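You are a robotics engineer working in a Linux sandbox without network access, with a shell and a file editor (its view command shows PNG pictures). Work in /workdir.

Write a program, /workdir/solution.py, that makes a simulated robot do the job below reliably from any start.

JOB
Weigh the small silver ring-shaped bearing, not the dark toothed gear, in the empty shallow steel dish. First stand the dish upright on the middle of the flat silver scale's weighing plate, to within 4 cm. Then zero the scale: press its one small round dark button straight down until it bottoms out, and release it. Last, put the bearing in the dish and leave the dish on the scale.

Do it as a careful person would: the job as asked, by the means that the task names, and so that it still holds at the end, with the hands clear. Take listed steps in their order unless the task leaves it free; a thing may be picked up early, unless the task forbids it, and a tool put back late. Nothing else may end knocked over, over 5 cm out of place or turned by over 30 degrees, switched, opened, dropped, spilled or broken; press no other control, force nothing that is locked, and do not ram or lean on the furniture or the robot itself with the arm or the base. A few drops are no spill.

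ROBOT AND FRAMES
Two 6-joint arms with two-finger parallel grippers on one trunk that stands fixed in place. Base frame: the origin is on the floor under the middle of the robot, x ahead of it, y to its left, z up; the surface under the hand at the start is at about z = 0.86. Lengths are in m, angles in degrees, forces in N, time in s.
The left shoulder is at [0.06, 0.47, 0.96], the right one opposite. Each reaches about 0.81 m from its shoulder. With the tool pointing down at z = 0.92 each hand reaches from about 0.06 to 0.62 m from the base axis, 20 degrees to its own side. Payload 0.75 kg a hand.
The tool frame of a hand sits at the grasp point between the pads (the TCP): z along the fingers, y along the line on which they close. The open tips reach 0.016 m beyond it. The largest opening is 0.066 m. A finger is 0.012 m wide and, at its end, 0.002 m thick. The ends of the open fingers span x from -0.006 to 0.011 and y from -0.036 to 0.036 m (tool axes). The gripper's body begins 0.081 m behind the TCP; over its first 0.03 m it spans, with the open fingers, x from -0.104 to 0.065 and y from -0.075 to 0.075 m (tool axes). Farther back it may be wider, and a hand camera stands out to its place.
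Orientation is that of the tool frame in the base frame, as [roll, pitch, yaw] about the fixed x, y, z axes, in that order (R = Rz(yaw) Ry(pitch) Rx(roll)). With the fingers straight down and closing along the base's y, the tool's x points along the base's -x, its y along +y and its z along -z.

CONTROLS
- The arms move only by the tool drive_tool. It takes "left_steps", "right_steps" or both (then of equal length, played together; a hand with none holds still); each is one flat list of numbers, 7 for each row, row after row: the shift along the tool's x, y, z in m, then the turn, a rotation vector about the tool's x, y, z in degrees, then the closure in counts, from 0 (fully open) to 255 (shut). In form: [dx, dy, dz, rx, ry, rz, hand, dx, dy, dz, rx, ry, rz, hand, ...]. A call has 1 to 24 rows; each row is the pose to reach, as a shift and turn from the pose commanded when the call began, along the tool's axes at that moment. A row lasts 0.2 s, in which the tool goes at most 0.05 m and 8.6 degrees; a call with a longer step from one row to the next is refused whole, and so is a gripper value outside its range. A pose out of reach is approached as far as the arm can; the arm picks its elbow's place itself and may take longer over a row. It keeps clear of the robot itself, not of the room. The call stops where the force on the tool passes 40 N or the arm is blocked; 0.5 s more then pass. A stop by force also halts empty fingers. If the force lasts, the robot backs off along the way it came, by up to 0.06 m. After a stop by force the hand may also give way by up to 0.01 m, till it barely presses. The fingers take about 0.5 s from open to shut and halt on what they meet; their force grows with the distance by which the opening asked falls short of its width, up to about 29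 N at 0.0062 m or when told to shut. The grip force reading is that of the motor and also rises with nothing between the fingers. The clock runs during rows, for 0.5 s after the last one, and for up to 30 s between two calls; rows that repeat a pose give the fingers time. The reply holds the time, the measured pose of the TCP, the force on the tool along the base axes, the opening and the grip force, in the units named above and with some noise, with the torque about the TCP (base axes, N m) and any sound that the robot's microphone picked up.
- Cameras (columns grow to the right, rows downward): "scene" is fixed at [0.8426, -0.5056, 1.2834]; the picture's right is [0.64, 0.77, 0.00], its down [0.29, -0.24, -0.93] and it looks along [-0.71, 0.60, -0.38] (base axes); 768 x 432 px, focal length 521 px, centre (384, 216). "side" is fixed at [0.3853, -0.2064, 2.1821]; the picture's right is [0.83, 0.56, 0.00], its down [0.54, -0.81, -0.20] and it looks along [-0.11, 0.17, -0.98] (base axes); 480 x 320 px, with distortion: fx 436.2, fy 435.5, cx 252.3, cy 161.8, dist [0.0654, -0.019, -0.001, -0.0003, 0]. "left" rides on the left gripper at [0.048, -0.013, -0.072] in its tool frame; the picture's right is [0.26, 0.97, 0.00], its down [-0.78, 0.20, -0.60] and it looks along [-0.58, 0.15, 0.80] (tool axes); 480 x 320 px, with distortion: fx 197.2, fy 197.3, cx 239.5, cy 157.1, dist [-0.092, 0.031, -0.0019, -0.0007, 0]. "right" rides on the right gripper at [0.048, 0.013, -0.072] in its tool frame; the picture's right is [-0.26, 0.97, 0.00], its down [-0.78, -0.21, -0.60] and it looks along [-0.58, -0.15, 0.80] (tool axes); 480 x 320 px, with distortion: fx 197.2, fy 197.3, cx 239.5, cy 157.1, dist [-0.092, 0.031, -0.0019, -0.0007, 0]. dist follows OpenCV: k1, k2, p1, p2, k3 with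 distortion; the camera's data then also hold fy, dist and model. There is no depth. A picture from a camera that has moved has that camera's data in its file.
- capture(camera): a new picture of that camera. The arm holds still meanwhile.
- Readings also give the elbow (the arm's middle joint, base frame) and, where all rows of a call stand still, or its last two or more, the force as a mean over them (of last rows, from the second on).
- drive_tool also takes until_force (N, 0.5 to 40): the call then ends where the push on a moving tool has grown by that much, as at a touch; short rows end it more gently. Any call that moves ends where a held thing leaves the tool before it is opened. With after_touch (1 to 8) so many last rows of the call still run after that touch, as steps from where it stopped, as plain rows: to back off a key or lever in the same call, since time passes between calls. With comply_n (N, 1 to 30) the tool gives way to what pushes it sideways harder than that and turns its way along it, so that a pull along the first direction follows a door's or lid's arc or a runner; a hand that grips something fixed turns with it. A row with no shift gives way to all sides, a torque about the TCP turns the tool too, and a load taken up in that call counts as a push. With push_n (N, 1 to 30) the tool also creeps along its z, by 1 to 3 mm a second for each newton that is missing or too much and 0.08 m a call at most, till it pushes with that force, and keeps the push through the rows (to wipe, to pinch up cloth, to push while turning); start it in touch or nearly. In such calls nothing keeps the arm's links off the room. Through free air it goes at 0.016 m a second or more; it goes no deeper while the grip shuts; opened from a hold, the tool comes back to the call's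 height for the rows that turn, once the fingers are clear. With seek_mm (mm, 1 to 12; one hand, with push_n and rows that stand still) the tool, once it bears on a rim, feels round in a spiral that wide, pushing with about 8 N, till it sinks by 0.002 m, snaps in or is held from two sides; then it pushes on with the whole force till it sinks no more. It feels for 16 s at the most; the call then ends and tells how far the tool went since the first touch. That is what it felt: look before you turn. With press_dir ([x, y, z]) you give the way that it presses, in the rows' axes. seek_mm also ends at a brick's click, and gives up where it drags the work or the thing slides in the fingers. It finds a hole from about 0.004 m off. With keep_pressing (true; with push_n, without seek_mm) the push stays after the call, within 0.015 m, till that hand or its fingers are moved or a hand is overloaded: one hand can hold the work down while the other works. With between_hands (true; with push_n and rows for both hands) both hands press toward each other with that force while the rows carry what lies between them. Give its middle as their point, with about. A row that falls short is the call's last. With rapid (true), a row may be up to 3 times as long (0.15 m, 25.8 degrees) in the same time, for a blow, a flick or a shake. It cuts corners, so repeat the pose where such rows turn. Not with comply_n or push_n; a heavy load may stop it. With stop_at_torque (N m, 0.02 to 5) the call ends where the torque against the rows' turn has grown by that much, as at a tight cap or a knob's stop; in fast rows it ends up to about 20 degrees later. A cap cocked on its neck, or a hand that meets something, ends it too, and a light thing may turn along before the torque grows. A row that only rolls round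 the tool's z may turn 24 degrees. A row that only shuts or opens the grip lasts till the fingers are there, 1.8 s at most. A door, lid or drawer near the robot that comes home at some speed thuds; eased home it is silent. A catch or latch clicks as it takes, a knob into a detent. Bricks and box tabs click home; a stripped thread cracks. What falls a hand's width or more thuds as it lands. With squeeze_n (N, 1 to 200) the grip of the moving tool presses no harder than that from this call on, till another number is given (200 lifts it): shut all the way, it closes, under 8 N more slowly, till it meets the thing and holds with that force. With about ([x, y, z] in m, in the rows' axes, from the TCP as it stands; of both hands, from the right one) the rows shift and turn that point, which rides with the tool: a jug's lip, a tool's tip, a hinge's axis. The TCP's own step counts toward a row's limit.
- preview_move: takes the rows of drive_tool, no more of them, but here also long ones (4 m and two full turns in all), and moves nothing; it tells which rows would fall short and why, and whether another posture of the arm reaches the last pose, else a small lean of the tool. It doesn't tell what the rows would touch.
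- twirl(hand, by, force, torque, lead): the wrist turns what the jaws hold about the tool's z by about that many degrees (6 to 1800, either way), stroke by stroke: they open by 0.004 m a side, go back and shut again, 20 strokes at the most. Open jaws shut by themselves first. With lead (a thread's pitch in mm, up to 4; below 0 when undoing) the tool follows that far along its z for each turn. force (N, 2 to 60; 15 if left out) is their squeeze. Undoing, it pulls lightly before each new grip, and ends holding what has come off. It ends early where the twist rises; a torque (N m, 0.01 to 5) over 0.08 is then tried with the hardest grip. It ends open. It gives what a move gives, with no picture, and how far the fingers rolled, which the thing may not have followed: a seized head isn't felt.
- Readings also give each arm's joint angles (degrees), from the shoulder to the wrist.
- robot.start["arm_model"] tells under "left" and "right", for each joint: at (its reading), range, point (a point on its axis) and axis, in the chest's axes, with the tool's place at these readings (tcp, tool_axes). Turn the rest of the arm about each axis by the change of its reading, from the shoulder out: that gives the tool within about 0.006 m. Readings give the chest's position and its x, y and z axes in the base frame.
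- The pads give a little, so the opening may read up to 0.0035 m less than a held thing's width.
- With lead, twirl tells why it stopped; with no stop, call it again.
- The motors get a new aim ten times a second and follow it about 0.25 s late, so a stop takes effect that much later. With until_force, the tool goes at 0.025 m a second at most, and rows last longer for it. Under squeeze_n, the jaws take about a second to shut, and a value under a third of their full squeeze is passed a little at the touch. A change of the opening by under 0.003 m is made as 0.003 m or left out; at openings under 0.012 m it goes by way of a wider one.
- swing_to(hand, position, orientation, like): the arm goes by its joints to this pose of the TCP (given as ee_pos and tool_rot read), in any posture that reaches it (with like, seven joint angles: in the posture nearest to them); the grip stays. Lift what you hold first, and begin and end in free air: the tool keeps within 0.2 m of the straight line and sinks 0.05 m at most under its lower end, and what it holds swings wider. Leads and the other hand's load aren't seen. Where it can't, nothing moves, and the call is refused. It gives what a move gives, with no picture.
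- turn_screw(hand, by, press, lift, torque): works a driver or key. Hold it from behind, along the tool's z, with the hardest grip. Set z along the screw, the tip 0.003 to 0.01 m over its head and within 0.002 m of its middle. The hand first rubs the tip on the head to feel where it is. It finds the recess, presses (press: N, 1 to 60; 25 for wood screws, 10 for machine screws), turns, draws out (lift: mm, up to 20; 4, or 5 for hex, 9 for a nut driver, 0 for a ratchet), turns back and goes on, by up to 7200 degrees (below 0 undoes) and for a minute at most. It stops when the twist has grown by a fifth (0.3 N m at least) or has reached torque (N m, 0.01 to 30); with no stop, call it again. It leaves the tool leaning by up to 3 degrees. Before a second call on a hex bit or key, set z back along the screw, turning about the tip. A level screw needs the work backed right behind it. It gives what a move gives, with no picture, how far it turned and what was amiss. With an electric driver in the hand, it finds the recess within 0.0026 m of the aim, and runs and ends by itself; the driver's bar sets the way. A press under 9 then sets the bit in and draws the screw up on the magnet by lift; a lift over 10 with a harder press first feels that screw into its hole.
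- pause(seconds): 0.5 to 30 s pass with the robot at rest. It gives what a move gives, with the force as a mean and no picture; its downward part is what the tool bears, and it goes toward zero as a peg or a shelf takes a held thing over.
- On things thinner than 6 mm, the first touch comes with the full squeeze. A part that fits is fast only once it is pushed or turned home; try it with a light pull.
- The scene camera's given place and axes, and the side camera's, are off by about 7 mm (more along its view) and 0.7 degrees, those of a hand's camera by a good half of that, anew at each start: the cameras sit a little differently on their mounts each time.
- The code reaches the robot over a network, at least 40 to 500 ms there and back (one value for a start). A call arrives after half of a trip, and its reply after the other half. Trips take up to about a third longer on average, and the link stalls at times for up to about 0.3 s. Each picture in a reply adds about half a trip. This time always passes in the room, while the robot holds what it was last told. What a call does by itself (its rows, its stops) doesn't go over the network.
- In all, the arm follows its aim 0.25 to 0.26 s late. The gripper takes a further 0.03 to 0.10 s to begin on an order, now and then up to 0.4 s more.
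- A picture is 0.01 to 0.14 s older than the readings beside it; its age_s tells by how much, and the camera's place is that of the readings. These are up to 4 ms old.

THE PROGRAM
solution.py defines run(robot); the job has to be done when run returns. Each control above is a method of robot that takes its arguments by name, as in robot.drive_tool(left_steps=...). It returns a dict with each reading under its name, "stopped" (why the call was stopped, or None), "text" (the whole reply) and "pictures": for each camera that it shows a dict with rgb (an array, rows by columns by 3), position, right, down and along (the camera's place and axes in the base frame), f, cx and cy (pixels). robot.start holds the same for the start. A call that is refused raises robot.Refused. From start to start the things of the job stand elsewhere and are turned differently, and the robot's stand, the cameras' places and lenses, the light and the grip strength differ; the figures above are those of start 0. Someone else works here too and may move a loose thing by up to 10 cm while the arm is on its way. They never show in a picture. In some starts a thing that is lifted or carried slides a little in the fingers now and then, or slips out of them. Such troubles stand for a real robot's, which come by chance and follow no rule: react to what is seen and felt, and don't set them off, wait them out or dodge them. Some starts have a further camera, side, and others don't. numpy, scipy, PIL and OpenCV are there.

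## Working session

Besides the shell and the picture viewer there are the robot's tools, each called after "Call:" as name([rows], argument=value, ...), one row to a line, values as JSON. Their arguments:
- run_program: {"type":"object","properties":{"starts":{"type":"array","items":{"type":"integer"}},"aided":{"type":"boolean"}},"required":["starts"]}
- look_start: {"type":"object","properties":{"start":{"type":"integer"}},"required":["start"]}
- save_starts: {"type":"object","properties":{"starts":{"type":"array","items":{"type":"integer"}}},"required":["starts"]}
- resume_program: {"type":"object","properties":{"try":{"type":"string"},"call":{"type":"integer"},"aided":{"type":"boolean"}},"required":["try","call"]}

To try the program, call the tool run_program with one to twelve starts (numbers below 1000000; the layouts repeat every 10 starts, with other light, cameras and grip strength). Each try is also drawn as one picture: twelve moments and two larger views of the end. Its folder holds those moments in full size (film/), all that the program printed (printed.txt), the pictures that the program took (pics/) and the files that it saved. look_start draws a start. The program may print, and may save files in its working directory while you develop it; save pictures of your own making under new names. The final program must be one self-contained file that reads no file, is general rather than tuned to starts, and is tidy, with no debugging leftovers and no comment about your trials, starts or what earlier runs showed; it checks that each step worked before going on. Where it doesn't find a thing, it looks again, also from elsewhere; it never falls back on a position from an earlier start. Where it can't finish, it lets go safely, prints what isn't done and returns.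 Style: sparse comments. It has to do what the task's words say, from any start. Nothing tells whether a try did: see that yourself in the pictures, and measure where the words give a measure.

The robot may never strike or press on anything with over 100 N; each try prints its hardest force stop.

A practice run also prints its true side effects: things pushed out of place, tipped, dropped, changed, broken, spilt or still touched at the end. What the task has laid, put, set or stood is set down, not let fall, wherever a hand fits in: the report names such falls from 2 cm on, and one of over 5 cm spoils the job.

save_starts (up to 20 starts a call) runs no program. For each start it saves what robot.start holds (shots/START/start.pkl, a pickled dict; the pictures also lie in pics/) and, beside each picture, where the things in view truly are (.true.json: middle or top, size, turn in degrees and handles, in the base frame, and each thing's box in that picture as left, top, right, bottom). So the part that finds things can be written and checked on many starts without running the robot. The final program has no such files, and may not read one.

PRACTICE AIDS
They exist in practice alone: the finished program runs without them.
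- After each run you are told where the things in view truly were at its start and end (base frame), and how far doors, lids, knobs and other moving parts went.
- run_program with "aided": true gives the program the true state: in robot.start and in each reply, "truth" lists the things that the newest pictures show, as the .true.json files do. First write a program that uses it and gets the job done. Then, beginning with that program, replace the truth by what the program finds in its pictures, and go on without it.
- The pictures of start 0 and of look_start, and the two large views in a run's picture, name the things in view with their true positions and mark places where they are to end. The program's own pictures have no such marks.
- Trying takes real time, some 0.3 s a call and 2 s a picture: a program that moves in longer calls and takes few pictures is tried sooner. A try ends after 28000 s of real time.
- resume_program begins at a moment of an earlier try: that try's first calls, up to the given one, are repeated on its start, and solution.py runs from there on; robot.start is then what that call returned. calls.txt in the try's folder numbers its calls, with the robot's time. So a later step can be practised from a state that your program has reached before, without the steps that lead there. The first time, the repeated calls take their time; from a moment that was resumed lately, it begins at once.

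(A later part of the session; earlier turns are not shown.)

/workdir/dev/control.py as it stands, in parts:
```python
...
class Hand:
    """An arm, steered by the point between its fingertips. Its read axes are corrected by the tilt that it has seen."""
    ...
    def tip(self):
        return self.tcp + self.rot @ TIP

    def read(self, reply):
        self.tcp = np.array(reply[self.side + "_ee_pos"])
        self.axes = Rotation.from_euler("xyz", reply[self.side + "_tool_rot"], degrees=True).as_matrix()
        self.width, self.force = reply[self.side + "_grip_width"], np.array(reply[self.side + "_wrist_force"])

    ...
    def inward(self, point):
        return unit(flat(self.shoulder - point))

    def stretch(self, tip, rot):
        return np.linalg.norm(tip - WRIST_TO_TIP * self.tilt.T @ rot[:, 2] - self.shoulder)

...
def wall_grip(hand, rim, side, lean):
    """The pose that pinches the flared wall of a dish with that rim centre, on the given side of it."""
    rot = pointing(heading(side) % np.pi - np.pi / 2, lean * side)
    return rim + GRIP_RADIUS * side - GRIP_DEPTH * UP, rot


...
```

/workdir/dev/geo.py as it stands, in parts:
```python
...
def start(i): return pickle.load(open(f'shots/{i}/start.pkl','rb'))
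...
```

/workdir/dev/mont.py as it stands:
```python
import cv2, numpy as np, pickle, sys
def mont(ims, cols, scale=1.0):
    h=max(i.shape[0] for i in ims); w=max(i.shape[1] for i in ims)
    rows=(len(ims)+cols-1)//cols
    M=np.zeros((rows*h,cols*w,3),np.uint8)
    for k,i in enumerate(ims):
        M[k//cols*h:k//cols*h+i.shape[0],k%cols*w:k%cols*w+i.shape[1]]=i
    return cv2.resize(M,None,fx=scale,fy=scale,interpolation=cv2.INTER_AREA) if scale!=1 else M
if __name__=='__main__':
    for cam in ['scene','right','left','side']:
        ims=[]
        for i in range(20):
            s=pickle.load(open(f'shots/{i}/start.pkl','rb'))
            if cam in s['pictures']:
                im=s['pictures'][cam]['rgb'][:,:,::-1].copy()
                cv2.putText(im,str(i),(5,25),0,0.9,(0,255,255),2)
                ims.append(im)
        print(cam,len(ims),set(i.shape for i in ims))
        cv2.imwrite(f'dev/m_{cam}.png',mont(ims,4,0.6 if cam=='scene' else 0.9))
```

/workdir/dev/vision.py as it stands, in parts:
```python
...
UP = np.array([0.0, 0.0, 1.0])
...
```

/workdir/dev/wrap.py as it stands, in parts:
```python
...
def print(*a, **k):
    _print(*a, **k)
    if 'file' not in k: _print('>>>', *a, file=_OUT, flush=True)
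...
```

View /workdir/start0/pics/000_scene.png

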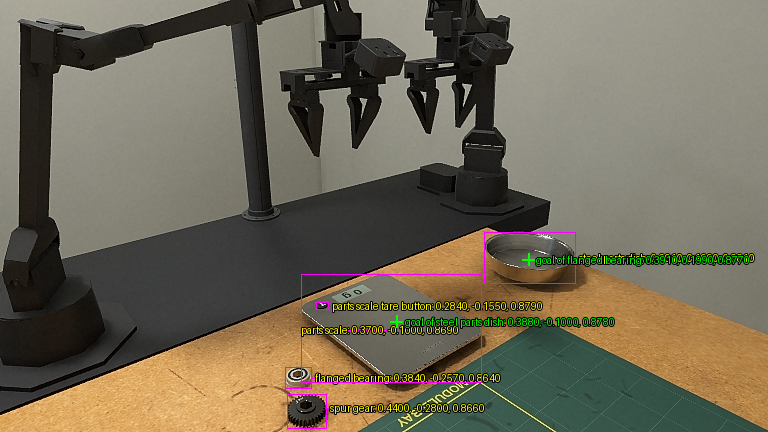

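```bash
cd /workdir; ls runs; cat runs/006_start25/out.txt | cut -c1-210
```

```text
002_start0
003_start0
004_start1
004_start2
004_start3
004_start4
004_start5
004_start9
005_start5
006_start25
006_start32
006_start43
006_start54
006_start66
006_start78
     fit_fingers (array([ 0.0002, -0.0014,  0.0024]), np.float64(1.0))
     fit_fingers (array([ 0.0066,  0.0042, -0.0039]), np.float64(0.9166666666666666))
    find scale 0.60 [ 0.3123 -0.1438  0.8836] [0.86 0.6  0.52] [1. 1. 1.] [ 0.5 -1.4  1.4]
    find scale 1.00 [ 0.2884 -0.1502  0.8943] [1.   1.   0.88] [1. 1. 1.] [-1.4 -4.1  1.3]
    find scale 0.64 [ 0.3143 -0.1277  0.8755] [0.79 0.64 0.83] [1.   1.   0.73] [ 1.6 -0.3  3.8]
    find scale 0.78 [ 0.2922 -0.1844  0.8638] [0.89 0.96 1.  ] [1.   0.48 0.56] [-5.6 -0.4 -0. ]
    find dish 1.95 [0.354  0.1575 0.902 ]
    find dish 2.63 [0.3465 0.1575 0.9213]
    find dish 2.68 [0.3495 0.1755 0.9132]
    find dish None
    find bearing None
    find bearing 0.78 [ 0.3115 -0.2922  0.8677]
    find bearing 0.44 [ 0.3609 -0.283   0.8344]
    find bearing 0.83 [ 0.3197 -0.3226  0.8747]
locate/look_from/park/travel/move/drive      l t15.6 cmd [ 22.8 268.   -5.5] p [0.266  0.3182 1.0947] f [ 8.4 -7.9  4.5] w 0.0659  
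locate/look_from/travel/move/drive           r t17.4 cmd [ 33.6 132.8  -8.3] p [ 0.3091 -0.1088  1.0967] f [-12.1 -19.7 -13.4] w 0.0659  
locate/look_from/look                        CAPTURE 0 right
    find scale 0.97 [ 0.2985 -0.182   0.8772] [1.   0.97 0.99] [1.   1.   0.94] [-5.5 -1.3 -0.4] err [ 14.5 -27.   -0.8]
     count_digits 1
locate/look_from/park/travel/move/drive      r t20.3 cmd [  50.9 -209.8    0.7] p [ 0.2665 -0.3127  1.0933] f [ 9.5 10.1  5.8] w 0.0659  
locate/look_from/travel/move/drive           l t22.3 cmd [ -86.8 -142.7   25.5] p [0.3489 0.1791 1.0729] f [-10.6  12.4  -8.6] w 0.0659  
locate/look_from/look                        CAPTURE 1 left
    find dish 3.38 [0.36   0.1815 0.8981] err [15.  21.5 -3.9]
place_dish/locate/look_from/travel/move/drive l t25.9 cmd [  59.2 -232.     9.7] p [ 0.2897 -0.0507  1.0614] f [-8.2 22.  -8.1] w 0.0659  
place_dish/locate/look_from/look             CAPTURE 2 left
    find scale 0.74 [ 0.3    -0.1417  0.8742] [1.   0.74 0.85] [1.   1.   0.95] [ 1.7 -0.2  2.8] err [16.  13.3 -3.8]
place_dish/locate/look_from/travel/move/drive l t28.7 cmd [-75.1 225.6 -52.4] p [0.3663 0.1739 1.0448] f [ 13.7 -14.6   4.2] w 0.0659  
place_dish/locate/look_from/look             CAPTURE 3 left
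    find dish 3.44 [0.357  0.174  0.8973] err [12.  14.  -4.7]
place_dish/move/drive                        l t32.2 cmd [ 50.7  70.7 102.4] p [0.3137 0.2494 0.9486] f [10.  -9.2 -0.2] w 0.0659  
place_dish/confirm/look                      CAPTURE 4 left
    find dish 2.21 [0.348  0.1665 0.8933] err [ 3.   6.5 -8.7]
place_dish/open_to/drive                     l t34.6 cmd [0. 0. 0.] p [0.3132 0.2496 0.9483] f [ 8.7 -7.9  1. ] w 0.0461  
place_dish/lower/drive                       l t35.8 cmd [ 7.8 -2.7  7.7] p [0.3112 0.2436 0.9465] f [ 5.5 -3.   3.5] w 0.0461  
place_dish/lower/drive                       l t37.0 cmd [4.4 0.  7.9] p [0.3078 0.2386 0.9431] f [1.5 1.4 6.8] w 0.0461  
place_dish/lower/drive                       l t38.2 cmd [0.6 1.  8. ] p [0.3079 0.2374 0.935 ] f [-0.3  0.6  4.8] w 0.0461  
place_dish/lower/drive                       l t39.4 cmd [ 0.2 -0.1  8. ] p [0.3097 0.2353 0.9274] f [1.6 0.6 6.4] w 0.0461  
place_dish/lower/drive                       l t40.5 cmd [0.4 0.1 8. ] p [0.31   0.2337 0.92  ] f [ 0.2 -0.1  7. ] w 0.0461  
place_dish/lower/drive                       l t41.7 cmd [-0.1 -0.5  8. ] p [0.312  0.2312 0.9125] f [1.7 0.4 6.7] w 0.0461  
place_dish/lower/drive                       l t42.9 cmd [0.2 0.1 8. ] p [0.313  0.2302 0.9046] f [1.1 0.2 6.6] w 0.0461  
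place_dish/lower/drive                       l t44.1 cmd [ 0.4 -0.6  8. ] p [0.3129 0.2255 0.8965] f [-3.3  1.2  2.9] w 0.0461  
place_dish/lower/drive                       l t45.3 cmd [-1.5  0.6  2.6] p [0.3126 0.2262 0.8937] f [-1.5 -1.   5.2] w 0.0461  
place_dish/lower/drive                       l t46.5 cmd [-1.5 -0.5  2.4] p [0.3147 0.2255 0.8908] f [-1.9  0.9  4.8] w 0.0461  
place_dish/grasp/open_to/drive               l t48.2 cmd [0. 0. 0.] p [0.3154 0.2259 0.8907] f [ 0.3 -1.3 11.1] w 0.0025  
place_dish/move/drive                        l t50.2 cmd [ -0.9 -10.1 -38.7] p [0.311  0.23   0.9132] f [  0.9  -1.8 -14.3] w 0.0025  
place_dish/move/drive                        l t51.6 cmd [ -2.  -10.  -15.4] p [0.3155 0.2267 0.9316] f [  3.9  -2.7 -10.5] w 0.0025  
place_dish/carry/move/drive                  l t53.4 cmd [ 22.1 -58.5  17.3] p [0.3319 0.1641 0.9423] f [-9.1 11.4 -6.5] w 0.0025  
place_dish/carry/move/drive                  l t55.1 cmd [ 25.  -54.6  27.7] p [0.3445 0.1002 0.9307] f [-8.9 12.9 -4.5] w 0.0025  
place_dish/carry/move/drive                  l t56.9 cmd [ 23.  -58.7  15.8] p [0.3574 0.0366 0.931 ] f [-10.7  14.8  -5.5] w 0.0025  
place_dish/carry/move/drive                  l t58.7 cmd [ 22.3 -58.9  16.1] p [ 0.3697 -0.0281  0.9297] f [-12.2  23.5  -7.2] w 0.0025  
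place_dish/lower/drive                       l t59.9 cmd [-0.7  2.4  7.7] p [ 0.3705 -0.0294  0.9248] f [ 1.5 -2.5  3.1] w 0.0025  
place_dish/lower/drive                       l t61.1 cmd [-0.7  3.3  6.9] p [ 0.3697 -0.028   0.9166] f [ 1.4 -5.3  3.7] w 0.0025  
place_dish/lower/drive                       l t62.2 cmd [-0.8  0.9  2.4] p [ 0.3698 -0.0286  0.9157] f [ 0.3 -1.6  3.4] w 0.0025  
place_dish/lower/drive                       l t63.4 cmd [-0.9  1.3  2.3] p [ 0.3702 -0.0276  0.9121] f [ 1.6 -5.6  4.6] w 0.0025  
place_dish/lower/drive                       l t64.6 cmd [-0.3  0.8  2.4] p [ 0.3703 -0.0273  0.9092] f [ 4.5 -9.4  6. ] w 0.0025  
place_dish/lower/drive                       l t65.8 cmd [-0.2  0.7  2.4] p [ 0.3701 -0.0279  0.9079] f [ 4.9 -9.6  6.7] w 0.0025  
place_dish/lower/drive                       l t67.0 cmd [-0.5  1.   2.3] p [ 0.3701 -0.0282  0.9076] f [  6.5 -12.7  10.9] w 0.0025  
place_dish/lower/drive                       l t68.2 cmd [-0.6  1.2  2.3] p [ 0.3702 -0.0284  0.9075] f [  6.3 -12.4  11.3] w 0.0025  
place_dish/lower/drive                       l t69.3 cmd [-0.7  1.4  2.2] p [ 0.37   -0.0284  0.9075] f [ 1.9 -5.2  8.7] w 0.0025  
place_dish/lower/drive                       l t70.6 cmd [-0.2 -2.1 -7.6] p [ 0.37   -0.0272  0.9085] f [-10.5  15.2  -4.1] w 0.0025  
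place_dish/open_to/drive                     l t72.4 cmd [0. 0. 0.] p [ 0.3717 -0.026   0.9085] f [-4.7  6.2 -0.7] w 0.0454  
place_dish/withdraw/move/drive               l t74.2 cmd [ -1.4   1.8 -60. ] p [ 0.3621 -0.0101  0.9447] f [ 2.  -3.9 -6.9] w 0.0454  
place_dish/withdraw/open_to/drive            l t75.9 cmd [0. 0. 0.] p [ 0.3626 -0.0093  0.9464] f [ 0.6  0.6 -7.5] w 0.0655  
locate/look_from/park/travel/move/drive      l t77.3 cmd [ -0.9 -11.9 -37.5] p [ 0.3631 -0.0111  1.0056] f [-14.2  23.1  -9. ] w 0.0655  
locate/look_from/park/travel/move/drive      l t80.5 cmd [ -92.7  311.9 -147.2] p [0.2669 0.3195 1.0904] f [ 8.7 -8.5  5.2] w 0.0655  
locate/look_from/travel/move/drive           r t82.9 cmd [-53.5 212.3  -4.5] p [ 0.3166 -0.1043  1.0808] f [-12.2 -20.8 -13.3] w 0.0659  
locate/look_from/look                        CAPTURE 5 right
    find scale 0.98 [ 0.294  -0.1603  0.873 ] [1.   0.98 0.79] [1.   1.   0.88] [ 0.7 -0.4 -0.6] err [10.  -5.3 -5. ]
     count_digits 3
    find dish 1.98 [ 0.4002 -0.0999  0.9212] err [ 5.2 -8.9  1.2]
press_button/move/drive                      r t85.5 cmd [ 25.9 -46.6 112.6] p [ 0.2986 -0.1608  0.9657] f [10.8 15.6  3.4] w 0.0659  
press_button/confirm/look                    CAPTURE 6 right
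    find scale 0.84 [ 0.2932 -0.1645  0.8714] [1.   0.84 0.82] [1.   1.   0.76] [ 0.  -0.4  1.4] err [ 9.2 -9.5 -6.6]
press_button/move/drive                      r t87.3 cmd [ 2.9 -0.1 41.2] p [ 0.2962 -0.1646  0.9297] f [ 7.2 10.1  3.5] w 0.0659  
press_button/confirm/look                    CAPTURE 7 right
    find scale 0.83 [ 0.2926 -0.1635  0.8718] [1.   0.83 0.83] [1.   1.   0.73] [-0.2 -0.3  1.9] err [ 8.6 -8.5 -6.2]
press_button/open_to/drive                   r t89.7 cmd [0. 0. 0.] p [ 0.2957 -0.1656  0.929 ] f [4.8 6.5 2.9] w 0.0  
press_button/lower/drive                     r t90.9 cmd [0.3 1.8 7.9] p [ 0.2971 -0.1634  0.9286] f [3.3 2.2 7.4] w 0.0  
press_button/lower/drive                     r t92.1 cmd [1.4 0.2 8. ] p [ 0.2959 -0.164   0.9204] f [1.8 2.1 7.2] w 0.0  
press_button/lower/drive                     r t93.2 cmd [0.4 0.9 7.9] p [ 0.2962 -0.1634  0.9121] f [2.7 3.8 7.5] w 0.0  
press_button/lower/drive                     r t94.4 cmd [0.5 0.4 6.3] p [ 0.2957 -0.1638  0.9054] f [1.  0.  5.2] w 0.0  
press_button/lower/drive                     r t95.6 cmd [-0.1  0.5  2.5] p [ 0.2963 -0.1629  0.904 ] f [1.7 3.4 8. ] w 0.0  
press_button/lower/drive                     r t96.8 cmd [ 0.3 -0.2  2.5] p [ 0.297  -0.1627  0.9014] f [2.  3.8 7.3] w 0.0  
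press_button/drive                           r t100.8 cmd [0. 0. 0.] p [ 0.2966 -0.163   0.8925] f [ 1.9  1.8 14.2] w 0.0  ['heard: click']
press_button/withdraw/move/drive             r t102.7 cmd [ -1.2  -5.5 -59.7] p [ 0.2935 -0.1676  0.9334] f [ -1.1  -1.6 -10.4] w 0.0  
press_button/withdraw/open_to/drive          r t104.7 cmd [0. 0. 0.] p [ 0.2936 -0.1675  0.935 ] f [ 3.1  4.4 -4.1] w 0.0659  
locate/look_from/travel/move/drive           r t106.1 cmd [ -0.8  -4.9 -50.8] p [ 0.2929 -0.167   0.9851] f [ 0.   0.5 -9.1] w 0.0659  
locate/look_from/travel/move/drive           r t107.7 cmd [-24.9  44.1 -89.5] p [ 0.3128 -0.1178  1.0828] f [-10.9 -17.6 -13. ] w 0.0659  
locate/look_from/look                        CAPTURE 8 right
    find scale 0.98 [ 0.2931 -0.1634  0.8725] [1.   0.98 0.79] [1.   1.   0.88] [-0.3  0.1 -0.5] err [ 9.1 -8.4 -5.5]
     count_digits 1
    find dish 1.75 [ 0.4008 -0.0993  0.9142] err [ 5.8 -8.3 -5.8]
locate/look_from/travel/move/drive           r t110.8 cmd [  -0.6 -201.2   74. ] p [ 0.3243 -0.3205  1.0179] f [12.2  8.6  4.1] w 0.0659  
locate/look_from/look                        CAPTURE 9 right
    find bearing 0.77 [ 0.3123 -0.3046  0.8679] err [  0.3 -10.6  -1.1]
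     clear_yaw 0.0
take_bearing/move/drive                      r t112.9 cmd [ 9.9 22.4 72. ] p [ 0.3187 -0.3048  0.953 ] f [1.9 1.1 7.3] w 0.0659  
take_bearing/confirm/look                    CAPTURE 10 right
    find bearing 0.86 [ 0.3153 -0.3028  0.8665] err [ 3.3 -8.8 -2.5]
take_bearing/move/drive                      r t114.7 cmd [ 2.   5.7 44.9] p [ 0.3192 -0.3025  0.9072] f [3.4 1.8 7.9] w 0.0659  
take_bearing/confirm/look                    CAPTURE 11 right
    find bearing 0.89 [ 0.3155 -0.3018  0.8674] err [ 3.5 -7.8 -1.6]
take_bearing/open_to/drive                   r t117.1 cmd [0. 0. 0.] p [ 0.3191 -0.3029  0.9067] f [-1.3 -0.3  4.3] w 0.0461  
take_bearing/lower/drive                     r t118.3 cmd [0.4 1.6 7.9] p [ 0.3198 -0.3013  0.8999] f [2.1 1.  7.5] w 0.0461  
take_bearing/lower/drive                     r t119.4 cmd [0.9 0.5 8. ] p [ 0.3189 -0.3004  0.8913] f [2.5 1.4 7. ] w 0.0461  
take_bearing/lower/drive                     r t120.6 cmd [ 0.2 -0.1  8. ] p [ 0.318  -0.3009  0.8833] f [1.7 2.6 7.2] w 0.0461  
take_bearing/lower/drive                     r t121.8 cmd [-0.5 -0.1  4. ] p [ 0.3198 -0.3017  0.8787] f [2.4 2.6 6.5] w 0.0461  
take_bearing/lower/drive                     r t123.0 cmd [0.8 0.2 2.5] p [ 0.3192 -0.3019  0.8767] f [2.3 2.3 7. ] w 0.0461  
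take_bearing/lower/drive                     r t124.1 cmd [0.4 0.3 2.5] p [ 0.319  -0.3025  0.8755] f [-2.2 -2.6  8.7] w 0.0461  
take_bearing/lower/drive                     r t125.3 cmd [0.2 0.7 2.4] p [ 0.3191 -0.3024  0.8755] f [-5.2 -7.  16.6] w 0.0454  
take_bearing/lower/drive                     r t126.5 cmd [-0.1 -0.4 -4.2] p [ 0.319  -0.3026  0.8756] f [-5.1 -4.9  4.3] w 0.0461  
take_bearing/confirm/look                    CAPTURE 12 right
    find bearing 0.90 [ 0.3163 -0.3014  0.8673] err [ 4.3 -7.4 -1.7]
take_bearing/grasp/open_to/drive             r t128.7 cmd [0. 0. 0.] p [ 0.3186 -0.3013  0.8754] f [-4.9 -4.5  5.1] w 0.0281  
put_bearing/move/drive                       r t130.9 cmd [ -1.   -8.5 -82.4] p [ 0.3145 -0.3042  0.9449] f [ -1.9  -0.4 -10.5] w 0.0281  
put_bearing/move/drive                       r t132.2 cmd [ -4.3   1.5 -13.5] p [ 0.3189 -0.3015  0.9586] f [  0.2   0.1 -10.1] w 0.0281  
put_bearing/carry/move/drive                 r t133.8 cmd [-20.9  50.7  -2.7] p [ 0.3401 -0.2511  0.9677] f [-11.3 -10.7  -5.8] w 0.0281  
put_bearing/carry/move/drive                 r t135.3 cmd [-20.9  51.4   6.4] p [ 0.3629 -0.2015  0.9595] f [-12.8 -13.1  -5.9] w 0.0281  
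put_bearing/carry/move/drive                 r t136.9 cmd [-19.8  51.6  -3.1] p [ 0.3829 -0.1493  0.9576] f [-13.6 -15.3  -5.9] w 0.0281  
put_bearing/carry/move/drive                 r t138.5 cmd [-21.2  49.8  -4.7] p [ 0.4047 -0.1001  0.9587] f [-16.9 -20.5  -7.5] w 0.0281  
put_bearing/confirm/look                     CAPTURE 13 right
    find dish 2.43 [ 0.4038 -0.0978  0.9142] err [ 8.8 -6.8 -5.8]
put_bearing/lower/drive                      r t140.3 cmd [-1.5  2.4  7.8] p [ 0.4055 -0.098   0.9527] f [-4.8 -7.4  1.8] w 0.0281  
put_bearing/lower/drive                      r t141.5 cmd [-1.   0.9  8. ] p [ 0.4077 -0.0953  0.9471] f [4.6 5.  7.7] w 0.0281  
put_bearing/lower/drive                      r t142.7 cmd [ 0.7 -1.1  8.1] p [ 0.4061 -0.0968  0.9382] f [2.8 3.9 6.7] w 0.0281  
put_bearing/lower/drive                      r t143.8 cmd [-0.6  0.   8. ] p [ 0.4073 -0.0978  0.9316] f [3.5 5.6 5.8] w 0.0281  
put_bearing/lower/drive                      r t145.0 cmd [0.3 0.7 8. ] p [ 0.4086 -0.0975  0.924 ] f [4.4 3.9 6.7] w 0.0281  
put_bearing/lower/drive                      r t146.2 cmd [1.2 0.5 8. ] p [ 0.4078 -0.0984  0.9155] f [4.9 4.3 6.6] w 0.0281  
put_bearing/lower/drive                      r t147.4 cmd [0.6 1.2 7.9] p [ 0.4079 -0.098   0.9085] f [5.4 4.1 6.4] w 0.0281  
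put_bearing/lower/drive                      r t148.6 cmd [0.6 0.4 2.5] p [ 0.4078 -0.0978  0.9065] f [12.1 13.6 13.9] w 0.0281  
put_bearing/lower/drive                      r t149.8 cmd [0.5 0.2 2.5] p [ 0.4079 -0.0977  0.9065] f [11.9 11.6 17.6] w 0.0281  
put_bearing/lower/drive                      r t150.9 cmd [-0.1 -0.3 -3.2] p [ 0.4079 -0.0976  0.9066] f [0.6 0.7 8.1] w 0.0281  
put_bearing/open_to/drive                    r t152.5 cmd [0. 0. 0.] p [ 0.4079 -0.0981  0.9066] f [6.6 7.3 9.9] w 0.0461  
put_bearing/withdraw/move/drive              r t154.3 cmd [ -1.2  -5.6 -59.7] p [ 0.4039 -0.1007  0.9409] f [-1.6 -4.9 -8.7] w 0.0461  
put_bearing/withdraw/move/drive              r t155.7 cmd [ -4.3   0.2 -25.7] p [ 0.4066 -0.0973  0.9655] f [ -2.9  -3.1 -10.2] w 0.0461  
put_bearing/withdraw/open_to/drive           r t157.5 cmd [0. 0. 0.] p [ 0.4077 -0.0967  0.9678] f [ 3.8  4.  -3.7] w 0.0659  
locate/look_from/travel/move/drive           r t159.4 cmd [  84.6  -27.  -109. ] p [ 0.3211 -0.1142  1.0781] f [ 7.7  8.7 -0.6] w 0.0659  
locate/look_from/look                        CAPTURE 14 right
    find scale 0.98 [ 0.2926 -0.1626  0.8726] [1.   0.98 0.79] [1.   1.   0.88] [-0.2  0.  -0.5] err [ 8.6 -7.6 -5.4]
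     count_digits 2
    find dish 1.84 [ 0.4001 -0.1004  0.9144] err [  4.1 -10.4  -5.6]
locate/look_from/travel/move/drive           r t161.8 cmd [-82.4  16.   37.2] p [ 0.401  -0.1044  1.0574] f [-19.5 -21.1 -14.4] w 0.0659  
locate/look_from/look                        CAPTURE 15 right
    find bearing 0.73 [ 0.4046 -0.0976  0.8973] err [ 4.6 -5.6 -3.7]
>>> digits 2
park/travel/move/drive                       r t164.9 cmd [ 135.7 -216.8  -37.5] p [ 0.2652 -0.3175  1.0921] f [10.4  9.7  7.1] w 0.0659  
>>> Done: the bearing lies in the dish on the zeroed scale.
```

```bash
cd /workdir; cat > dev/st.py <<'E'
import pickle, numpy as np
exec(open('dev/vision.py').read()); exec(open('dev/control.py').read())
class R: pass
for s in range(10):
    r=R(); r.start=pickle.load(open(f'shots/{s}/start.pkl','rb'))
    import json,glob
    t={x['name']:x for x in json.load(open(glob.glob(f'shots/{s}/pics/*scene.true.json')[0]))['things']} if 0 else None
    hs=[Hand(r,x) for x in ('left','right')]
    print(s, hs[0].shoulder.round(3), hs[1].shoulder.round(3))
h=hs[0]
for pl in [(0.388,-0.05),(0.388,-0.1),(0.438,-0.1),(0.388,-0.15)]:
    rim=np.array([*pl,0.92]); side=h.inward(rim)
    print(pl,[ (l, round(h.stretch(*wall_grip(h,rim+0.025*UP,side,np.radians(l))),3)) for l in (17,21,25,30,35)])
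E
python dev/st.py; cat runs/006_start54/out.txt | cut -c1-200 | sed -n 14,75p
```

```text
0 [0.06 0.47 0.96] [ 0.06 -0.47  0.96]
1 [0.06 0.47 0.96] [ 0.06 -0.47  0.96]
2 [0.06 0.47 0.96] [ 0.06 -0.47  0.96]
3 [0.06 0.47 0.96] [ 0.06 -0.47  0.96]
4 [0.06 0.47 0.96] [ 0.06 -0.47  0.96]
5 [0.06 0.47 0.96] [ 0.06 -0.47  0.96]
6 [0.06 0.47 0.96] [ 0.06 -0.47  0.96]
7 [0.06 0.47 0.96] [ 0.06 -0.47  0.96]
8 [0.06 0.47 0.96] [ 0.06 -0.47  0.96]
9 [0.06 0.47 0.96] [ 0.06 -0.47  0.96]
(0.388, -0.05) [(17, np.float64(0.517)), (21, np.float64(0.502)), (25, np.float64(0.487)), (30, np.float64(0.468)), (35, np.float64(0.45))]
(0.388, -0.1) [(17, np.float64(0.558)), (21, np.float64(0.542)), (25, np.float64(0.527)), (30, np.float64(0.509)), (35, np.float64(0.491))]
(0.438, -0.1) [(17, np.float64(0.583)), (21, np.float64(0.568)), (25, np.float64(0.553)), (30, np.float64(0.534)), (35, np.float64(0.516))]
(0.388, -0.15) [(17, np.float64(0.599)), (21, np.float64(0.584)), (25, np.float64(0.569)), (30, np.float64(0.551)), (35, np.float64(0.533))]
    find bearing 0.86 [ 0.2786 -0.279   0.864 ]
locate/look_from/park/travel/move/drive      l t15.6 cmd [ 11.  224.9  26.5] p [0.2645 0.318  1.0942] f [10.2 -8.   7.6] w 0.066  
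locate/look_from/travel/move/drive           r t17.1 cmd [-37.9  65.7  36.7] p [ 0.3466 -0.1081  1.081 ] f [-11.8 -17.3  -9.9] w 0.066  
locate/look_from/look                        CAPTURE 0 right
    find scale 0.98 [ 0.3203 -0.1492  0.8747] [1.   0.98 0.99] [1.   1.   0.85] [ 2.1  3.2 -3.7] err [-13.7   5.8  -3.3]
     count_digits 1
locate/look_from/park/travel/move/drive      r t19.8 cmd [  70.2 -216.6  -15.2] p [ 0.267  -0.3151  1.0924] f [10.   8.9  5.3] w 0.066  
locate/look_from/travel/move/drive           l t21.9 cmd [ -95.8 -171.    16.7] p [0.358  0.1505 1.0815] f [-13.2  15.3 -11.7] w 0.066  
locate/look_from/look                        CAPTURE 1 left
    find dish 3.53 [0.351  0.129  0.9047] err [ -5.  -19.    2.7]
place_dish/locate/look_from/travel/move/drive l t25.2 cmd [  34.4 -196.7   19.3] p [ 0.3235 -0.0442  1.0627] f [-11.5  23.3  -9.7] w 0.066  
place_dish/locate/look_from/look             CAPTURE 2 left
    find scale 0.72 [ 0.3254 -0.1674  0.895 ] [1.   0.72 0.76] [1.   1.   0.95] [ 0.8 -0.8  0.4] err [ -8.6 -12.4  17. ]
place_dish/locate/look_from/travel/move/drive l t27.7 cmd [-24.1 167.4 -48.7] p [0.3569 0.1212 1.0483] f [ 14.4 -16.7   5. ] w 0.066  
place_dish/locate/look_from/look             CAPTURE 3 left
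    find dish 2.88 [0.348 0.129 0.9  ] err [ -8. -19.  -2.]
place_dish/move/drive                        l t31.2 cmd [ 52.9  80.  101.3] p [0.3041 0.2063 0.9515] f [  9.7 -10.2   1.1] w 0.066  
place_dish/confirm/look                      CAPTURE 4 left
    find dish 2.23 [0.354 0.141 0.904] err [-2. -7.  2.]
place_dish/open_to/drive                     l t33.4 cmd [0. 0. 0.] p [0.3041 0.2062 0.9523] f [ 9.8 -9.2  0.6] w 0.0459  
place_dish/lower/drive                       l t34.5 cmd [-7.1  2.9  8.2] p [0.3102 0.2098 0.951 ] f [ 3.1 -4.5  4.8] w 0.0459  
place_dish/lower/drive                       l t35.6 cmd [-2.2  2.9  8.1] p [0.3117 0.211  0.9458] f [ 0.7 -0.6  6.2] w 0.0459  
place_dish/lower/drive                       l t36.7 cmd [-0.9  1.6  8. ] p [0.3132 0.2107 0.9383] f [ 0.3 -0.7  6.5] w 0.0459  
place_dish/lower/drive                       l t37.8 cmd [-0.1  0.6  8. ] p [0.315 0.209 0.93 ] f [ 0.8 -2.   6.9] w 0.0459  
place_dish/lower/drive                       l t39.0 cmd [0.3 0.4 8. ] p [0.3161 0.2083 0.9223] f [0.8 0.4 6.7] w 0.0459  
place_dish/lower/drive                       l t40.0 cmd [ 0.6 -0.5  8. ] p [0.3181 0.206  0.9151] f [ 2.7 -1.   7.8] w 0.0459  
place_dish/lower/drive                       l t41.1 cmd [1.  0.1 8. ] p [0.3184 0.2034 0.9076] f [0.9 0.6 7.4] w 0.0459  
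place_dish/lower/drive                       l t42.3 cmd [0.2 0.1 8. ] p [0.3203 0.2014 0.8994] f [ 3.  -0.2  7.3] w 0.0459  
place_dish/lower/drive                       l t43.6 cmd [0.4 0.4 2.5] p [0.3188 0.2008 0.8961] f [ 1.5 -1.2  5.6] w 0.0459  
place_dish/lower/drive                       l t44.8 cmd [-0.7 -0.5  2. ] p [0.3192 0.2005 0.8937] f [-1.   1.   6.4] w 0.0459  
place_dish/grasp/open_to/drive               l t46.7 cmd [0. 0. 0.] p [0.3208 0.2002 0.894 ] f [-3.8  4.4  2.5] w 0.0044  
place_dish/move/drive                        l t48.6 cmd [ -0.7 -11.  -38.5] p [0.3157 0.2053 0.9139] f [  1.    0.2 -13.4] w 0.0024  
place_dish/move/drive                        l t50.1 cmd [ -2.3 -12.3 -17.4] p [0.3205 0.1999 0.9344] f [  0.1  -0.7 -14.6] w 0.0024  
place_dish/carry/move/drive                  l t51.8 cmd [ 17.6 -60.7  19.9] p [0.3404 0.1375 0.9474] f [-9.7 13.  -6.6] w 0.0024  
place_dish/carry/move/drive                  l t53.7 cmd [ 20.3 -56.6  32.8] p [0.3584 0.072  0.9339] f [-10.7  15.4  -5.5] w 0.0024  
place_dish/carry/move/drive                  l t55.4 cmd [ 18.  -60.5  17.9] p [0.378  0.0081 0.9342] f [-12.9  20.   -4.9] w 0.0024  
place_dish/carry/move/drive                  l t57.1 cmd [ 18.1 -60.   17.9] p [ 0.3976 -0.0557  0.9325] f [-17.5  31.   -8.8] w 0.0024  
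place_dish/lower/drive                       l t58.2 cmd [0.6 2.  2. ] p [ 0.3976 -0.0555  0.9248] f [ 10.4 -15.2   5.3] w 0.0024  
place_dish/lower/drive                       l t59.3 cmd [0.7 1.8 2. ] p [ 0.3977 -0.0549  0.9217] f [ 18.  -26.3   7.6] w 0.0027  
place_dish/lower/drive                       l t60.4 cmd [1.  1.5 2.1] p [ 0.3974 -0.0545  0.9199] f [  8.7 -10.1   2.7] w 0.0031  
place_dish/lower/drive                       l t61.5 cmd [1.  1.3 2.2] p [ 0.3981 -0.0541  0.9185] f [ 18.6 -24.8   8.7] w 0.0031  
place_dish/lower/drive                       l t62.7 cmd [1.6 1.3 2.2] p [ 0.3981 -0.054   0.9181] f [ 18.7 -26.9   7.7] w 0.0031  
place_dish/lower/drive                       l t63.7 cmd [1.6 1.3 2.2] p [ 0.3978 -0.0538  0.9181] f [-1.1  5.1 -3. ] w 0.0031  
place_dish/lower/drive                       l t64.8 cmd [1.5 1.1 2.3] p [ 0.3971 -0.054   0.9183] f [ 14.  -16.    6.4] w 0.0031  
place_dish/lower/drive                       l t65.9 cmd [-0.1 -2.3 -7.7] p [ 0.3954 -0.0527  0.9188] f [-3.9 10.7 -5.5] w 0.0031  
place_dish/open_to/drive                     l t67.7 cmd [0. 0. 0.] p [ 0.3885 -0.055   0.9202] f [-10.8  17.5  -5. ] w 0.0456  
place_dish/withdraw/move/drive               l t69.5 cmd [ -0.9  -0.4 -60. ] p [ 0.3792 -0.0418  0.9579] f [ 0.6 -0.7 -9.2] w 0.0456  
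place_dish/withdraw/open_to/drive            l t71.2 cmd [0. 0. 0.] p [ 0.3793 -0.0423  0.9607] f [  9.5 -15.3  -2.9] w 0.0656  
locate/look_from/park/travel/move/drive      l t72.3 cmd [ -0.3  -6.4 -23.7] p [ 0.3802 -0.0425  0.9883] f [ 20.4 -30.1   6.6] w 0.0656  
locate/look_from/park/travel/move/drive      l t75.6 cmd [ -87.6  312.6 -225.8] p [0.2632 0.3181 1.1141] f [ 9.1 -7.7  6.9] w 0.0656  
locate/look_from/travel/move/drive           r t77.8 cmd [-78.2 191.   -2.2] p [ 0.3429 -0.1287  1.1008] f [-14.1 -16.7 -13.3] w 0.066  
locate/look_from/look                        CAPTURE 5 right
    find scale 1.00 [ 0.3327 -0.1572  0.877 ] [1.   1.   0.82] [1.   1.   0.87] [-0.1  0.2 -3.6] err [-1.3 -2.2 -1. ]
     count_digits 3
    find dish 2.45 [ 0.4257 -0.1188  0.9245] err [-1.3 -8.8  4.5]
place_dish/locate/look_from/park/travel/move/drive r t80.5 cmd [  80.8 -191.     2.4] p [ 0.2658 -0.3155  1.093 ] f [10.1  8.3  5.6] w 0.066  
place_dish/locate/look_from/travel/move/drive l t83.8 cmd [ -62.7 -362.6   59.4] p [ 0.3234 -0.0413  1.0688] f [-11.7  25.9 -12.6] w 0.0656  
place_dish/locate/look_from/look             CAPTURE 6 left
    find scale 0.57 [ 0.3221 -0.1691  0.8986] [1.   0.57 0.61] [1.   1.   0.91] [-1.1 -0.7 -0.1] err [-11.9 -14.1  20.6]
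place_dish/locate/look_from/travel/move/drive l t85.4 cmd [-61.   -1.9  23.6] p [ 0.386  -0.0528  1.0618] f [ 3.9 -7.5  8.3] w 0.0656  
place_dish/locate/look_from/look             CAPTURE 7 left
    find dish 2.22 [ 0.4152 -0.1233  0.9284] err [-11.8 -13.3   8.4]
```

```bash
cd /workdir; cat dev/reach.py; python dev/reach.py 'runs/006_*' | cut -c1-200 | head -80; cat shots/0/pics/*scene.true.json | head -c 1800
```

```text
import sys,glob,pickle,numpy as np
from scipy.spatial.transform import Rotation as Ro
for run in sorted(glob.glob(sys.argv[1])):
    L=pickle.load(open(run+'/log.pkl','rb')); tau={'left':[],'right':[]}; tl=[]
    for e in L:
        if e[0]!='move': continue
        h,o=e[2],e[3]; R=Ro.from_euler('xyz',o[h+'_tool_rot'],degrees=True).as_matrix(); w=np.array(o[h+'_ee_pos'])-0.2*R[:,2]-[0.06,0.47*(1 if h=='left' else -1),0.96]
        s=np.linalg.norm(w); f=np.linalg.norm(o[h+'_wrist_force'])
        if s>0.55: tau[h].append((f*np.sqrt(0.303**2-s*s/4),s,f))
        if 'place_dish/carry' in e[1] and 'truth' in o:
            d=[t for t in o['truth'] if t['name']=='steel parts dish']
            if d: tl.append((round(np.degrees(np.arccos(-R[2,2]))),d[0]['tilt'],d[0]['foot_top_z'][0],round(float(s),3)))
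    print(run,{h:np.round(np.max(v,0),3).tolist() if v else None for h,v in tau.items()},tl[:6])
runs/006_start25 {'left': [3.244, 0.583, 28.57], 'right': [3.459, 0.58, 32.138]} [(17, 0, 0.912, 0.391), (16, 2, 0.896, 0.443), (16, 2, 0.895, 0.5), (15, 3, 0.892, 0.558)]
runs/006_start32 {'left': [3.217, 0.585, 35.302], 'right': [2.805, 0.551, 22.247]} [(26, 5, 0.91, 0.418), (24, 4, 0.896, 0.45), (24, 3, 0.893, 0.489), (24, 4, 0.893, 0.533), (24, 4, 0.893, 0.58), (18,
runs/006_start43 {'left': [3.42, 0.587, 37.622], 'right': [3.371, 0.583, 33.035]} [(20, 2, 0.911, 0.415), (18, 2, 0.897, 0.455), (18, 2, 0.895, 0.496), (17, 2, 0.892, 0.54), (17, 2, 0.895, 0.587), (21
runs/006_start54 {'left': [3.036, 0.601, 39.2], 'right': [3.076, 0.562, 26.281]} [(19, 6, 0.897, 0.41), (17, 7, 0.881, 0.469), (17, 8, 0.879, 0.53), (17, 8, 0.871, 0.591), (15, 7, 0.875, 0.591), (16, 
runs/006_start66 {'left': [2.357, 0.584, 29.421], 'right': [2.497, 0.584, 26.362]} [(18, 3, 0.906, 0.368), (17, 2, 0.895, 0.399), (17, 3, 0.894, 0.435), (17, 3, 0.893, 0.475), (17, 3, 0.892, 0.525)]
runs/006_start78 {'left': [3.133, 0.588, 27.946], 'right': [2.805, 0.574, 28.935]} [(19, 2, 0.906, 0.357), (18, 2, 0.897, 0.403), (17, 3, 0.894, 0.452), (18, 2, 0.895, 0.502), (18, 3, 0.893, 0.556)]
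{"time_s": 0.0, "things": [{"name": "steel parts dish", "centre": [0.391, 0.199, 0.881], "size": [0.15, 0.146, 0.042], "yaw": -58.0, "tilt": 0, "foot_top_z": [0.86, 0.902], "box": [484, 232, 575, 283]}, {"name": "parts scale pan", "top": [0.388, -0.1, 0.878], "size": [0.146, 0.14], "yaw": -90.0}, {"name": "parts scale tare button", "centre": [0.284, -0.155, 0.879], "handles": [[0.284, -0.155, 0.881]], "moves": "slides", "axis": [0.0, 0.0, -1.0], "now": -0.0, "shut_open": [0.0, 0.002], "box": [316, 302, 328, 309]}, {"name": "flanged bearing", "centre": [0.384, -0.257, 0.864], "size": [0.03, 0.03, 0.009], "yaw": -32.0, "tilt": 0, "foot_top_z": [0.86, 0.869], "box": [285, 367, 311, 388]}, {"name": "parts scale", "centre": [0.37, -0.1, 0.869], "size": [0.17, 0.22, 0.018], "yaw": -90.0, "tilt": 0, "foot_top_z": [0.86, 0.878], "box": [301, 274, 481, 382]}, {"name": "spur gear", "centre": [0.44, -0.28, 0.866], "size": [0.043, 0.043, 0.012], "yaw": -90.0, "tilt": 0, "foot_top_z": [0.86, 0.872], "box": [287, 394, 326, 428]}, {"name": "gear drawer", "centre": [0.455, -0.06, 0.71], "handles": [[0.207, -0.06, 0.724]], "moves": "slides", "axis": [-1.0, 0.0, 0.0], "now": 0.0, "shut_open": [0.0, 0.4]}]}
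```

```bash
cd /workdir; cat > dev/droop.py <<'E'
import sys,glob,pickle,numpy as np
from scipy.spatial.transform import Rotation as Ro
for run in sorted(sum([glob.glob(a) for a in sys.argv[1:]],[])):
    L=pickle.load(open(run+'/log.pkl','rb')); ref=None; out=[]
    for e in L:
        if e[0]!='move' or 'place_dish' not in e[1]: continue
        h,o=e[2],e[3]; R=Ro.from_euler('xyz',o[h+'_tool_rot'],degrees=True).as_matrix(); tip=np.array(o[h+'_ee_pos'])+0.016*R[:,2]
        d=[t for t in o.get('truth',[]) if t['name']=='steel parts dish']
        if not d: continue
        d=d[0]; lean=np.degrees(np.arccos(-R[2,2]))
        if 'grasp' in e[1]:
            if out: print('    ',out); out=[]
            ref=d['centre'][2]-tip[2]; print(run,h,'grasp w',o[h+'_grip_width'],'lean %.0f'%lean,'tilt',d['tilt'],'tip-c',((tip-d['centre'])*1000).round(0), 'r %.1f'%(1000*np.hypot(*(tip-d['centre'])[:2])))
        elif ref is not None and o[h+'_grip_width']<0.01 and 'lower' not in e[1]:
            out.append((round(lean),d['tilt'],round(1000*(d['centre'][2]-tip[2]-ref)),o[h+'_grip_width'],d['foot_top_z'][0]))
    print('    ',out)
E
python dev/droop.py 'runs/00[456]_*' | cut -c1-220
```

```text
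     []
     []
     []
     []
     []
     []
runs/005_start5 left grasp w 0.0024 lean 16 tilt 2 tip-c [-28.  62.  -0.] r 68.4
     [(12, 5, -8, 0.0022, 0.865), (15, 2, -4, 0.0022, 0.889), (17, 1, -3, 0.0022, 0.905), (16, 2, -4, 0.0022, 0.891), (15, 4, -5, 0.0022, 0.889), (15, 3, -5, 0.0022, 0.889)]
runs/006_start25 left grasp w 0.0025 lean 16 tilt 0 tip-c [-26.  60.  -6.] r 65.8
     [(13, 3, -3, 0.0025, 0.875), (15, 1, -1, 0.0025, 0.898), (17, 0, 0, 0.0025, 0.912), (16, 2, -1, 0.0025, 0.896), (16, 2, -1, 0.0025, 0.895), (15, 3, -2, 0.0025, 0.892)]
runs/006_start32 left grasp w 0.0034 lean 24 tilt 3 tip-c [-21.  60.  -1.] r 63.8
     [(22, 1, -3, 0.0034, 0.879), (24, 3, -1, 0.0036, 0.897), (26, 5, 0, 0.0036, 0.91), (24, 4, 0, 0.0036, 0.896), (24, 3, -1, 0.0036, 0.893), (24, 4, -1, 0.0036, 0.893), (24, 4, -2, 0.0036, 0.893)]
runs/006_start32 right grasp w 0.0025 lean 16 tilt 0 tip-c [-48. -47.   0.] r 67.5
     [(13, 6, -7, 0.0024, 0.882), (16, 3, -3, 0.0024, 0.909), (18, 1, -1, 0.0024, 0.927), (16, 3, -3, 0.0024, 0.91)]
runs/006_start43 left grasp w 0.0026 lean 18 tilt 1 tip-c [-31.  58.  -5.] r 66.2
     [(14, 5, -5, 0.0026, 0.865), (18, 2, -1, 0.0026, 0.894), (20, 2, 1, 0.0026, 0.911), (18, 2, -2, 0.0026, 0.897), (18, 2, -2, 0.0026, 0.895), (17, 2, -2, 0.0026, 0.892), (17, 2, -1, 0.0026, 0.895)]
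runs/006_start43 right grasp w 0.0026 lean 18 tilt 0 tip-c [-43. -46.   1.] r 63.1
     [(15, 7, -7, 0.0026, 0.874), (18, 3, -4, 0.0026, 0.907), (21, 1, -1, 0.0026, 0.935), (18, 3, -4, 0.0026, 0.908)]
runs/006_start54 left grasp w 0.0044 lean 17 tilt 0 tip-c [-32.  49.  -2.] r 59.1
     [(14, 9, -10, 0.0024, 0.855), (16, 7, -7, 0.0024, 0.88), (19, 6, -5, 0.0024, 0.897), (17, 7, -7, 0.0024, 0.881), (17, 8, -7, 0.0024, 0.879), (17, 8, -13, 0.0024, 0.871)]
runs/006_start54 left grasp w 0.0031 lean 18 tilt 0 tip-c [-42.  47.   8.] r 63.6
     [(18, 5, -5, 0.0027, 0.901), (18, 4, -6, 0.0027, 0.908), (15, 7, -8, 0.0027, 0.875)]
runs/006_start54 left grasp w 0.0024 lean 19 tilt 1 tip-c [-41.  49.  10.] r 63.3
     [(18, 4, -4, 0.0024, 0.901), (19, 4, -4, 0.0024, 0.909), (16, 7, -6, 0.0024, 0.876)]
runs/006_start54 left grasp w 0.0027 lean 19 tilt 0 tip-c [-42.  47.  10.] r 63.6
     [(18, 11, -23, 0.0027, 0.872), (19, 10, -23, 0.0027, 0.881), (17, 5, -16, 0.002, 0.873), (18, 7, -19, 0.0024, 0.88), (18, 7, -20, 0.0024, 0.883)]
runs/006_start54 left grasp w 0.0027 lean 19 tilt 0 tip-c [-42.  47.   9.] r 62.8
     [(18, 4, -4, 0.0024, 0.903), (19, 4, -4, 0.0024, 0.907), (16, 6, -6, 0.0024, 0.875)]
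runs/006_start54 left grasp w 0.0031 lean 19 tilt 0 tip-c [-42.  47.   8.] r 63.1
     [(18, 4, -5, 0.0027, 0.902), (19, 4, -4, 0.0027, 0.908), (16, 6, -9, 0.0024, 0.874)]
runs/006_start54 left grasp w 0.0024 lean 19 tilt 0 tip-c [-40.  48.   6.] r 62.3
     [(18, 4, -4, 0.0024, 0.908), (16, 7, -7, 0.0024, 0.875)]
runs/006_start54 left grasp w 0.0027 lean 18 tilt 0 tip-c [-41.  48.   8.] r 63.5
     [(18, 5, -15, 0.0024, 0.887), (19, 4, -14, 0.0024, 0.897), (16, 6, -15, 0.0024, 0.873)]
runs/006_start54 left grasp w 0.0024 lean 19 tilt 1 tip-c [-42.  47.  10.] r 63.1
     [(18, 4, -3, 0.0024, 0.903), (19, 3, -3, 0.0024, 0.911), (16, 6, -6, 0.0024, 0.875)]
runs/006_start54 left grasp w 0.0024 lean 18 tilt 0 tip-c [-39.  48.   7.] r 61.8
     [(18, 4, -5, 0.0024, 0.901), (19, 4, -4, 0.0024, 0.91), (16, 6, -7, 0.0024, 0.874)]
runs/006_start54 left grasp w 0.0027 lean 19 tilt 0 tip-c [-42.  47.   8.] r 62.7
     [(18, 5, -5, 0.0024, 0.898), (19, 4, -4, 0.0027, 0.907), (16, 6, -7, 0.0024, 0.875)]
runs/006_start54 left grasp w 0.0031 lean 19 tilt 0 tip-c [-43.  48.  10.] r 64.0
     [(18, 4, -5, 0.0031, 0.901), (19, 4, -5, 0.0031, 0.908), (16, 6, -6, 0.0027, 0.875)]
runs/006_start54 left grasp w 0.0034 lean 19 tilt 0 tip-c [-43.  48.  11.] r 64.5
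     [(18, 4, -4, 0.0034, 0.904), (16, 6, -7, 0.0034, 0.876)]
runs/006_start54 left grasp w 0.0024 lean 20 tilt 0 tip-c [-40.  49.   8.] r 62.8
     [(18, 4, -4, 0.0024, 0.901), (19, 3, -4, 0.0024, 0.906), (16, 6, -9, 0.0024, 0.872)]
runs/006_start54 left grasp w 0.0031 lean 19 tilt 0 tip-c [-42.  47.   9.] r 63.3
     [(18, 4, -4, 0.0027, 0.901), (18, 4, -3, 0.0027, 0.908), (16, 6, -5, 0.0027, 0.874)]
runs/006_start54 left grasp w 0.0027 lean 19 tilt 0 tip-c [-41.  47.   6.] r 62.5
     [(19, 4, -5, 0.0024, 0.905), (16, 6, -7, 0.0024, 0.874)]
runs/006_start66 left grasp w 0.0025 lean 17 tilt 2 tip-c [-32.  59.   1.] r 67.4
     [(14, 4, -5, 0.0025, 0.871), (16, 3, -4, 0.0025, 0.893), (18, 3, -2, 0.0025, 0.906), (17, 2, -3, 0.0025, 0.895), (17, 3, -3, 0.0025, 0.894), (17, 3, -4, 0.0025, 0.893), (17, 3, -4, 0.0025, 0.892)]
runs/006_start78 left grasp w 0.0029 lean 18 tilt 0 tip-c [-26.  60.   2.] r 65.2
     [(16, 4, -4, 0.0029, 0.873), (18, 2, -2, 0.0029, 0.896), (19, 2, -1, 0.0029, 0.906), (18, 2, -1, 0.0029, 0.897), (17, 3, -2, 0.0029, 0.894), (18, 2, -2, 0.0029, 0.895), (18, 3, -1, 0.0029, 0.893)]
```

```bash
cd /workdir; cat dev/sc2.py; cat dev/logs.py; cat dev/ev4.py
```

```text
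import sys,glob; sys.path.insert(0,'dev')
from logs import *
import vision
D=[]
for run in sorted(glob.glob('runs/00[56]_*')):
    k=0
    for n,w,kind,v,near,half,r,t in finds(run):
        if kind=='scale' and t is not None and n<22 and (run[-2:]!='54' or n<7): D.append((run[-2:],n,w,v,near,half,t))
pickle.dump(D,open('dev/scales.pkl','wb'))
W0=SCALE.weights.copy()
for name,wt in (('old',0.6*WARM),('new',0.6*(-LIGHT+0.75*WARM+0.33*GREEN)),('mid',-0.45*LIGHT+0.5*WARM+0.3*GREEN)):
    SCALE.weights[SCALE.curve==2]=wt; print(name); res=[]
    for s,n,w,v,near,half,t in D:
        f=find_scale(v,near,0.05)
        if f is None: print(s,n,None); continue
        e=Rotation.from_matrix(f.rot).as_rotvec(degrees=True); left=w.startswith('place_dish') and v.pos[1]>-0.08
        if left or n==0: print(' ',s,n,'L' if left else 'R','%.2f'%f.score,f.matched.round(2),((f.pos-t)*1000).round(0),e.round(1))
        else: res.append([*f.matched,(f.pos-t)[2]*1000,*e[:2]])
    print(' rest mean',np.mean(res,0).round(2),'sd',np.std(res,0).round(2),'min',np.min(res,0).round(2))
import sys; sys.path.insert(0,'dev')
import pickle, numpy as np, cv2
from vision import *
from mont import mont
np.set_printoptions(precision=4,suppress=True,linewidth=220)
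TRUE = dict(scale=('parts scale tare button', -0.001), dish=('steel parts dish', 0.021), bearing=('flanged bearing', 0.005))
def finds(run):
    """(capture index, where, kind, view, near, half, result, true pos)"""
    n=-1; cap=None
    for e in pickle.load(open(run+'/log.pkl','rb')):
        if e[0]=='cap': n+=1; cap=e
        if e[0]=='find' and cap:
            pic=cap[3]['pictures'][cap[2]]; v=View(pic); v.rgb=pic['rgb']; v.pos,v.rot,v.free=e[2]['pos'],e[2]['rot'],e[2]['free'].astype(np.float32)
            T={t['name']:t for t in cap[3].get('truth',[])}; t=T.get(TRUE[e[1]][0])
            yield n,cap[1],e[1],v,e[2]['near'],e[2]['half'],e[3],(None if t is None else np.array(t['centre'])+TRUE[e[1]][1]*UP)
def draw(v,dbgs,txt='',k=1):
    im=v.rgb[:,:,::-1].copy(); im[v.free==0]=im[v.free==0]*0.7+[40,0,0]
    if k!=1: im=cv2.resize(im,None,fx=k,fy=k,interpolation=cv2.INTER_CUBIC)
    for d in dbgs:
        if d is None: continue
        for uv,g,s in zip(d['uv'],d['good'],d['seen']):
            if s: cv2.circle(im,tuple(int(round((x+.5)*k-.5)) for x in uv),1 if k>1 else 0,(0,255,0) if g else (0,0,255),-1)
    cv2.putText(im,txt,(5,14),0,0.5,(0,255,255),1); return im
if __name__=='__main__':
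    want=[int(x) for x in sys.argv[2].split(',')] if len(sys.argv)>2 and sys.argv[2]!='all' else None
    k=float(sys.argv[3]) if len(sys.argv)>3 else 1
    ims={}
    for n,w,kind,v,near,half,r,t in finds(sys.argv[1]):
        if want is None or n in want: ims.setdefault(n,[v,[],w])[1].append(r and r.get('dbg'))
    out=[draw(v,d,f'{n} {w[:30]}',k) for n,(v,d,w) in ims.items()]
    if k>1: out=[im[:int(220*k),int(90*k):int(400*k)] for im in out]
    cv2.imwrite('dev/v.png',mont(out,3 if k>1 else 4))
import sys; sys.path.insert(0,'dev')
from ev import *
from multiprocessing import Pool
cv2.setNumThreads(1)
def one(i):
    s=start(i); T={}
    for c in s['pictures']: T.update(truth(i,c))
    line='%2d'%i; tt=np.zeros(3)
    for c in ['scene','side','right','left']:
        v=handview(i,c,s['pictures'][c],0.066) if c in('left','right') else View(s['pictures'][c])
        line+=' |'+c[:2]
        for k,(fn,n,h) in enumerate([(find_scale,'parts scale tare button',SCALE_HEIGHT),(find_dish,'steel parts dish',DISH_HEIGHT),(find_bearing,'flanged bearing',BEARING_HEIGHT)]):
            t0=time.process_time(); f=fn(v,np.r_[BENCH_MIDDLE,BENCH_Z+h],BENCH_HALF); tt[k]+=time.process_time()-t0
            line+='     --  ' if f is None else ' %.2f/%3.0f'%(f.score,1000*apart(f.pos,np.array(T[n]['centre'])))
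    return line+' '+str(tt.round(1))
if __name__=='__main__':
    for l in Pool(4).map(one,range(20)): print(l)
```

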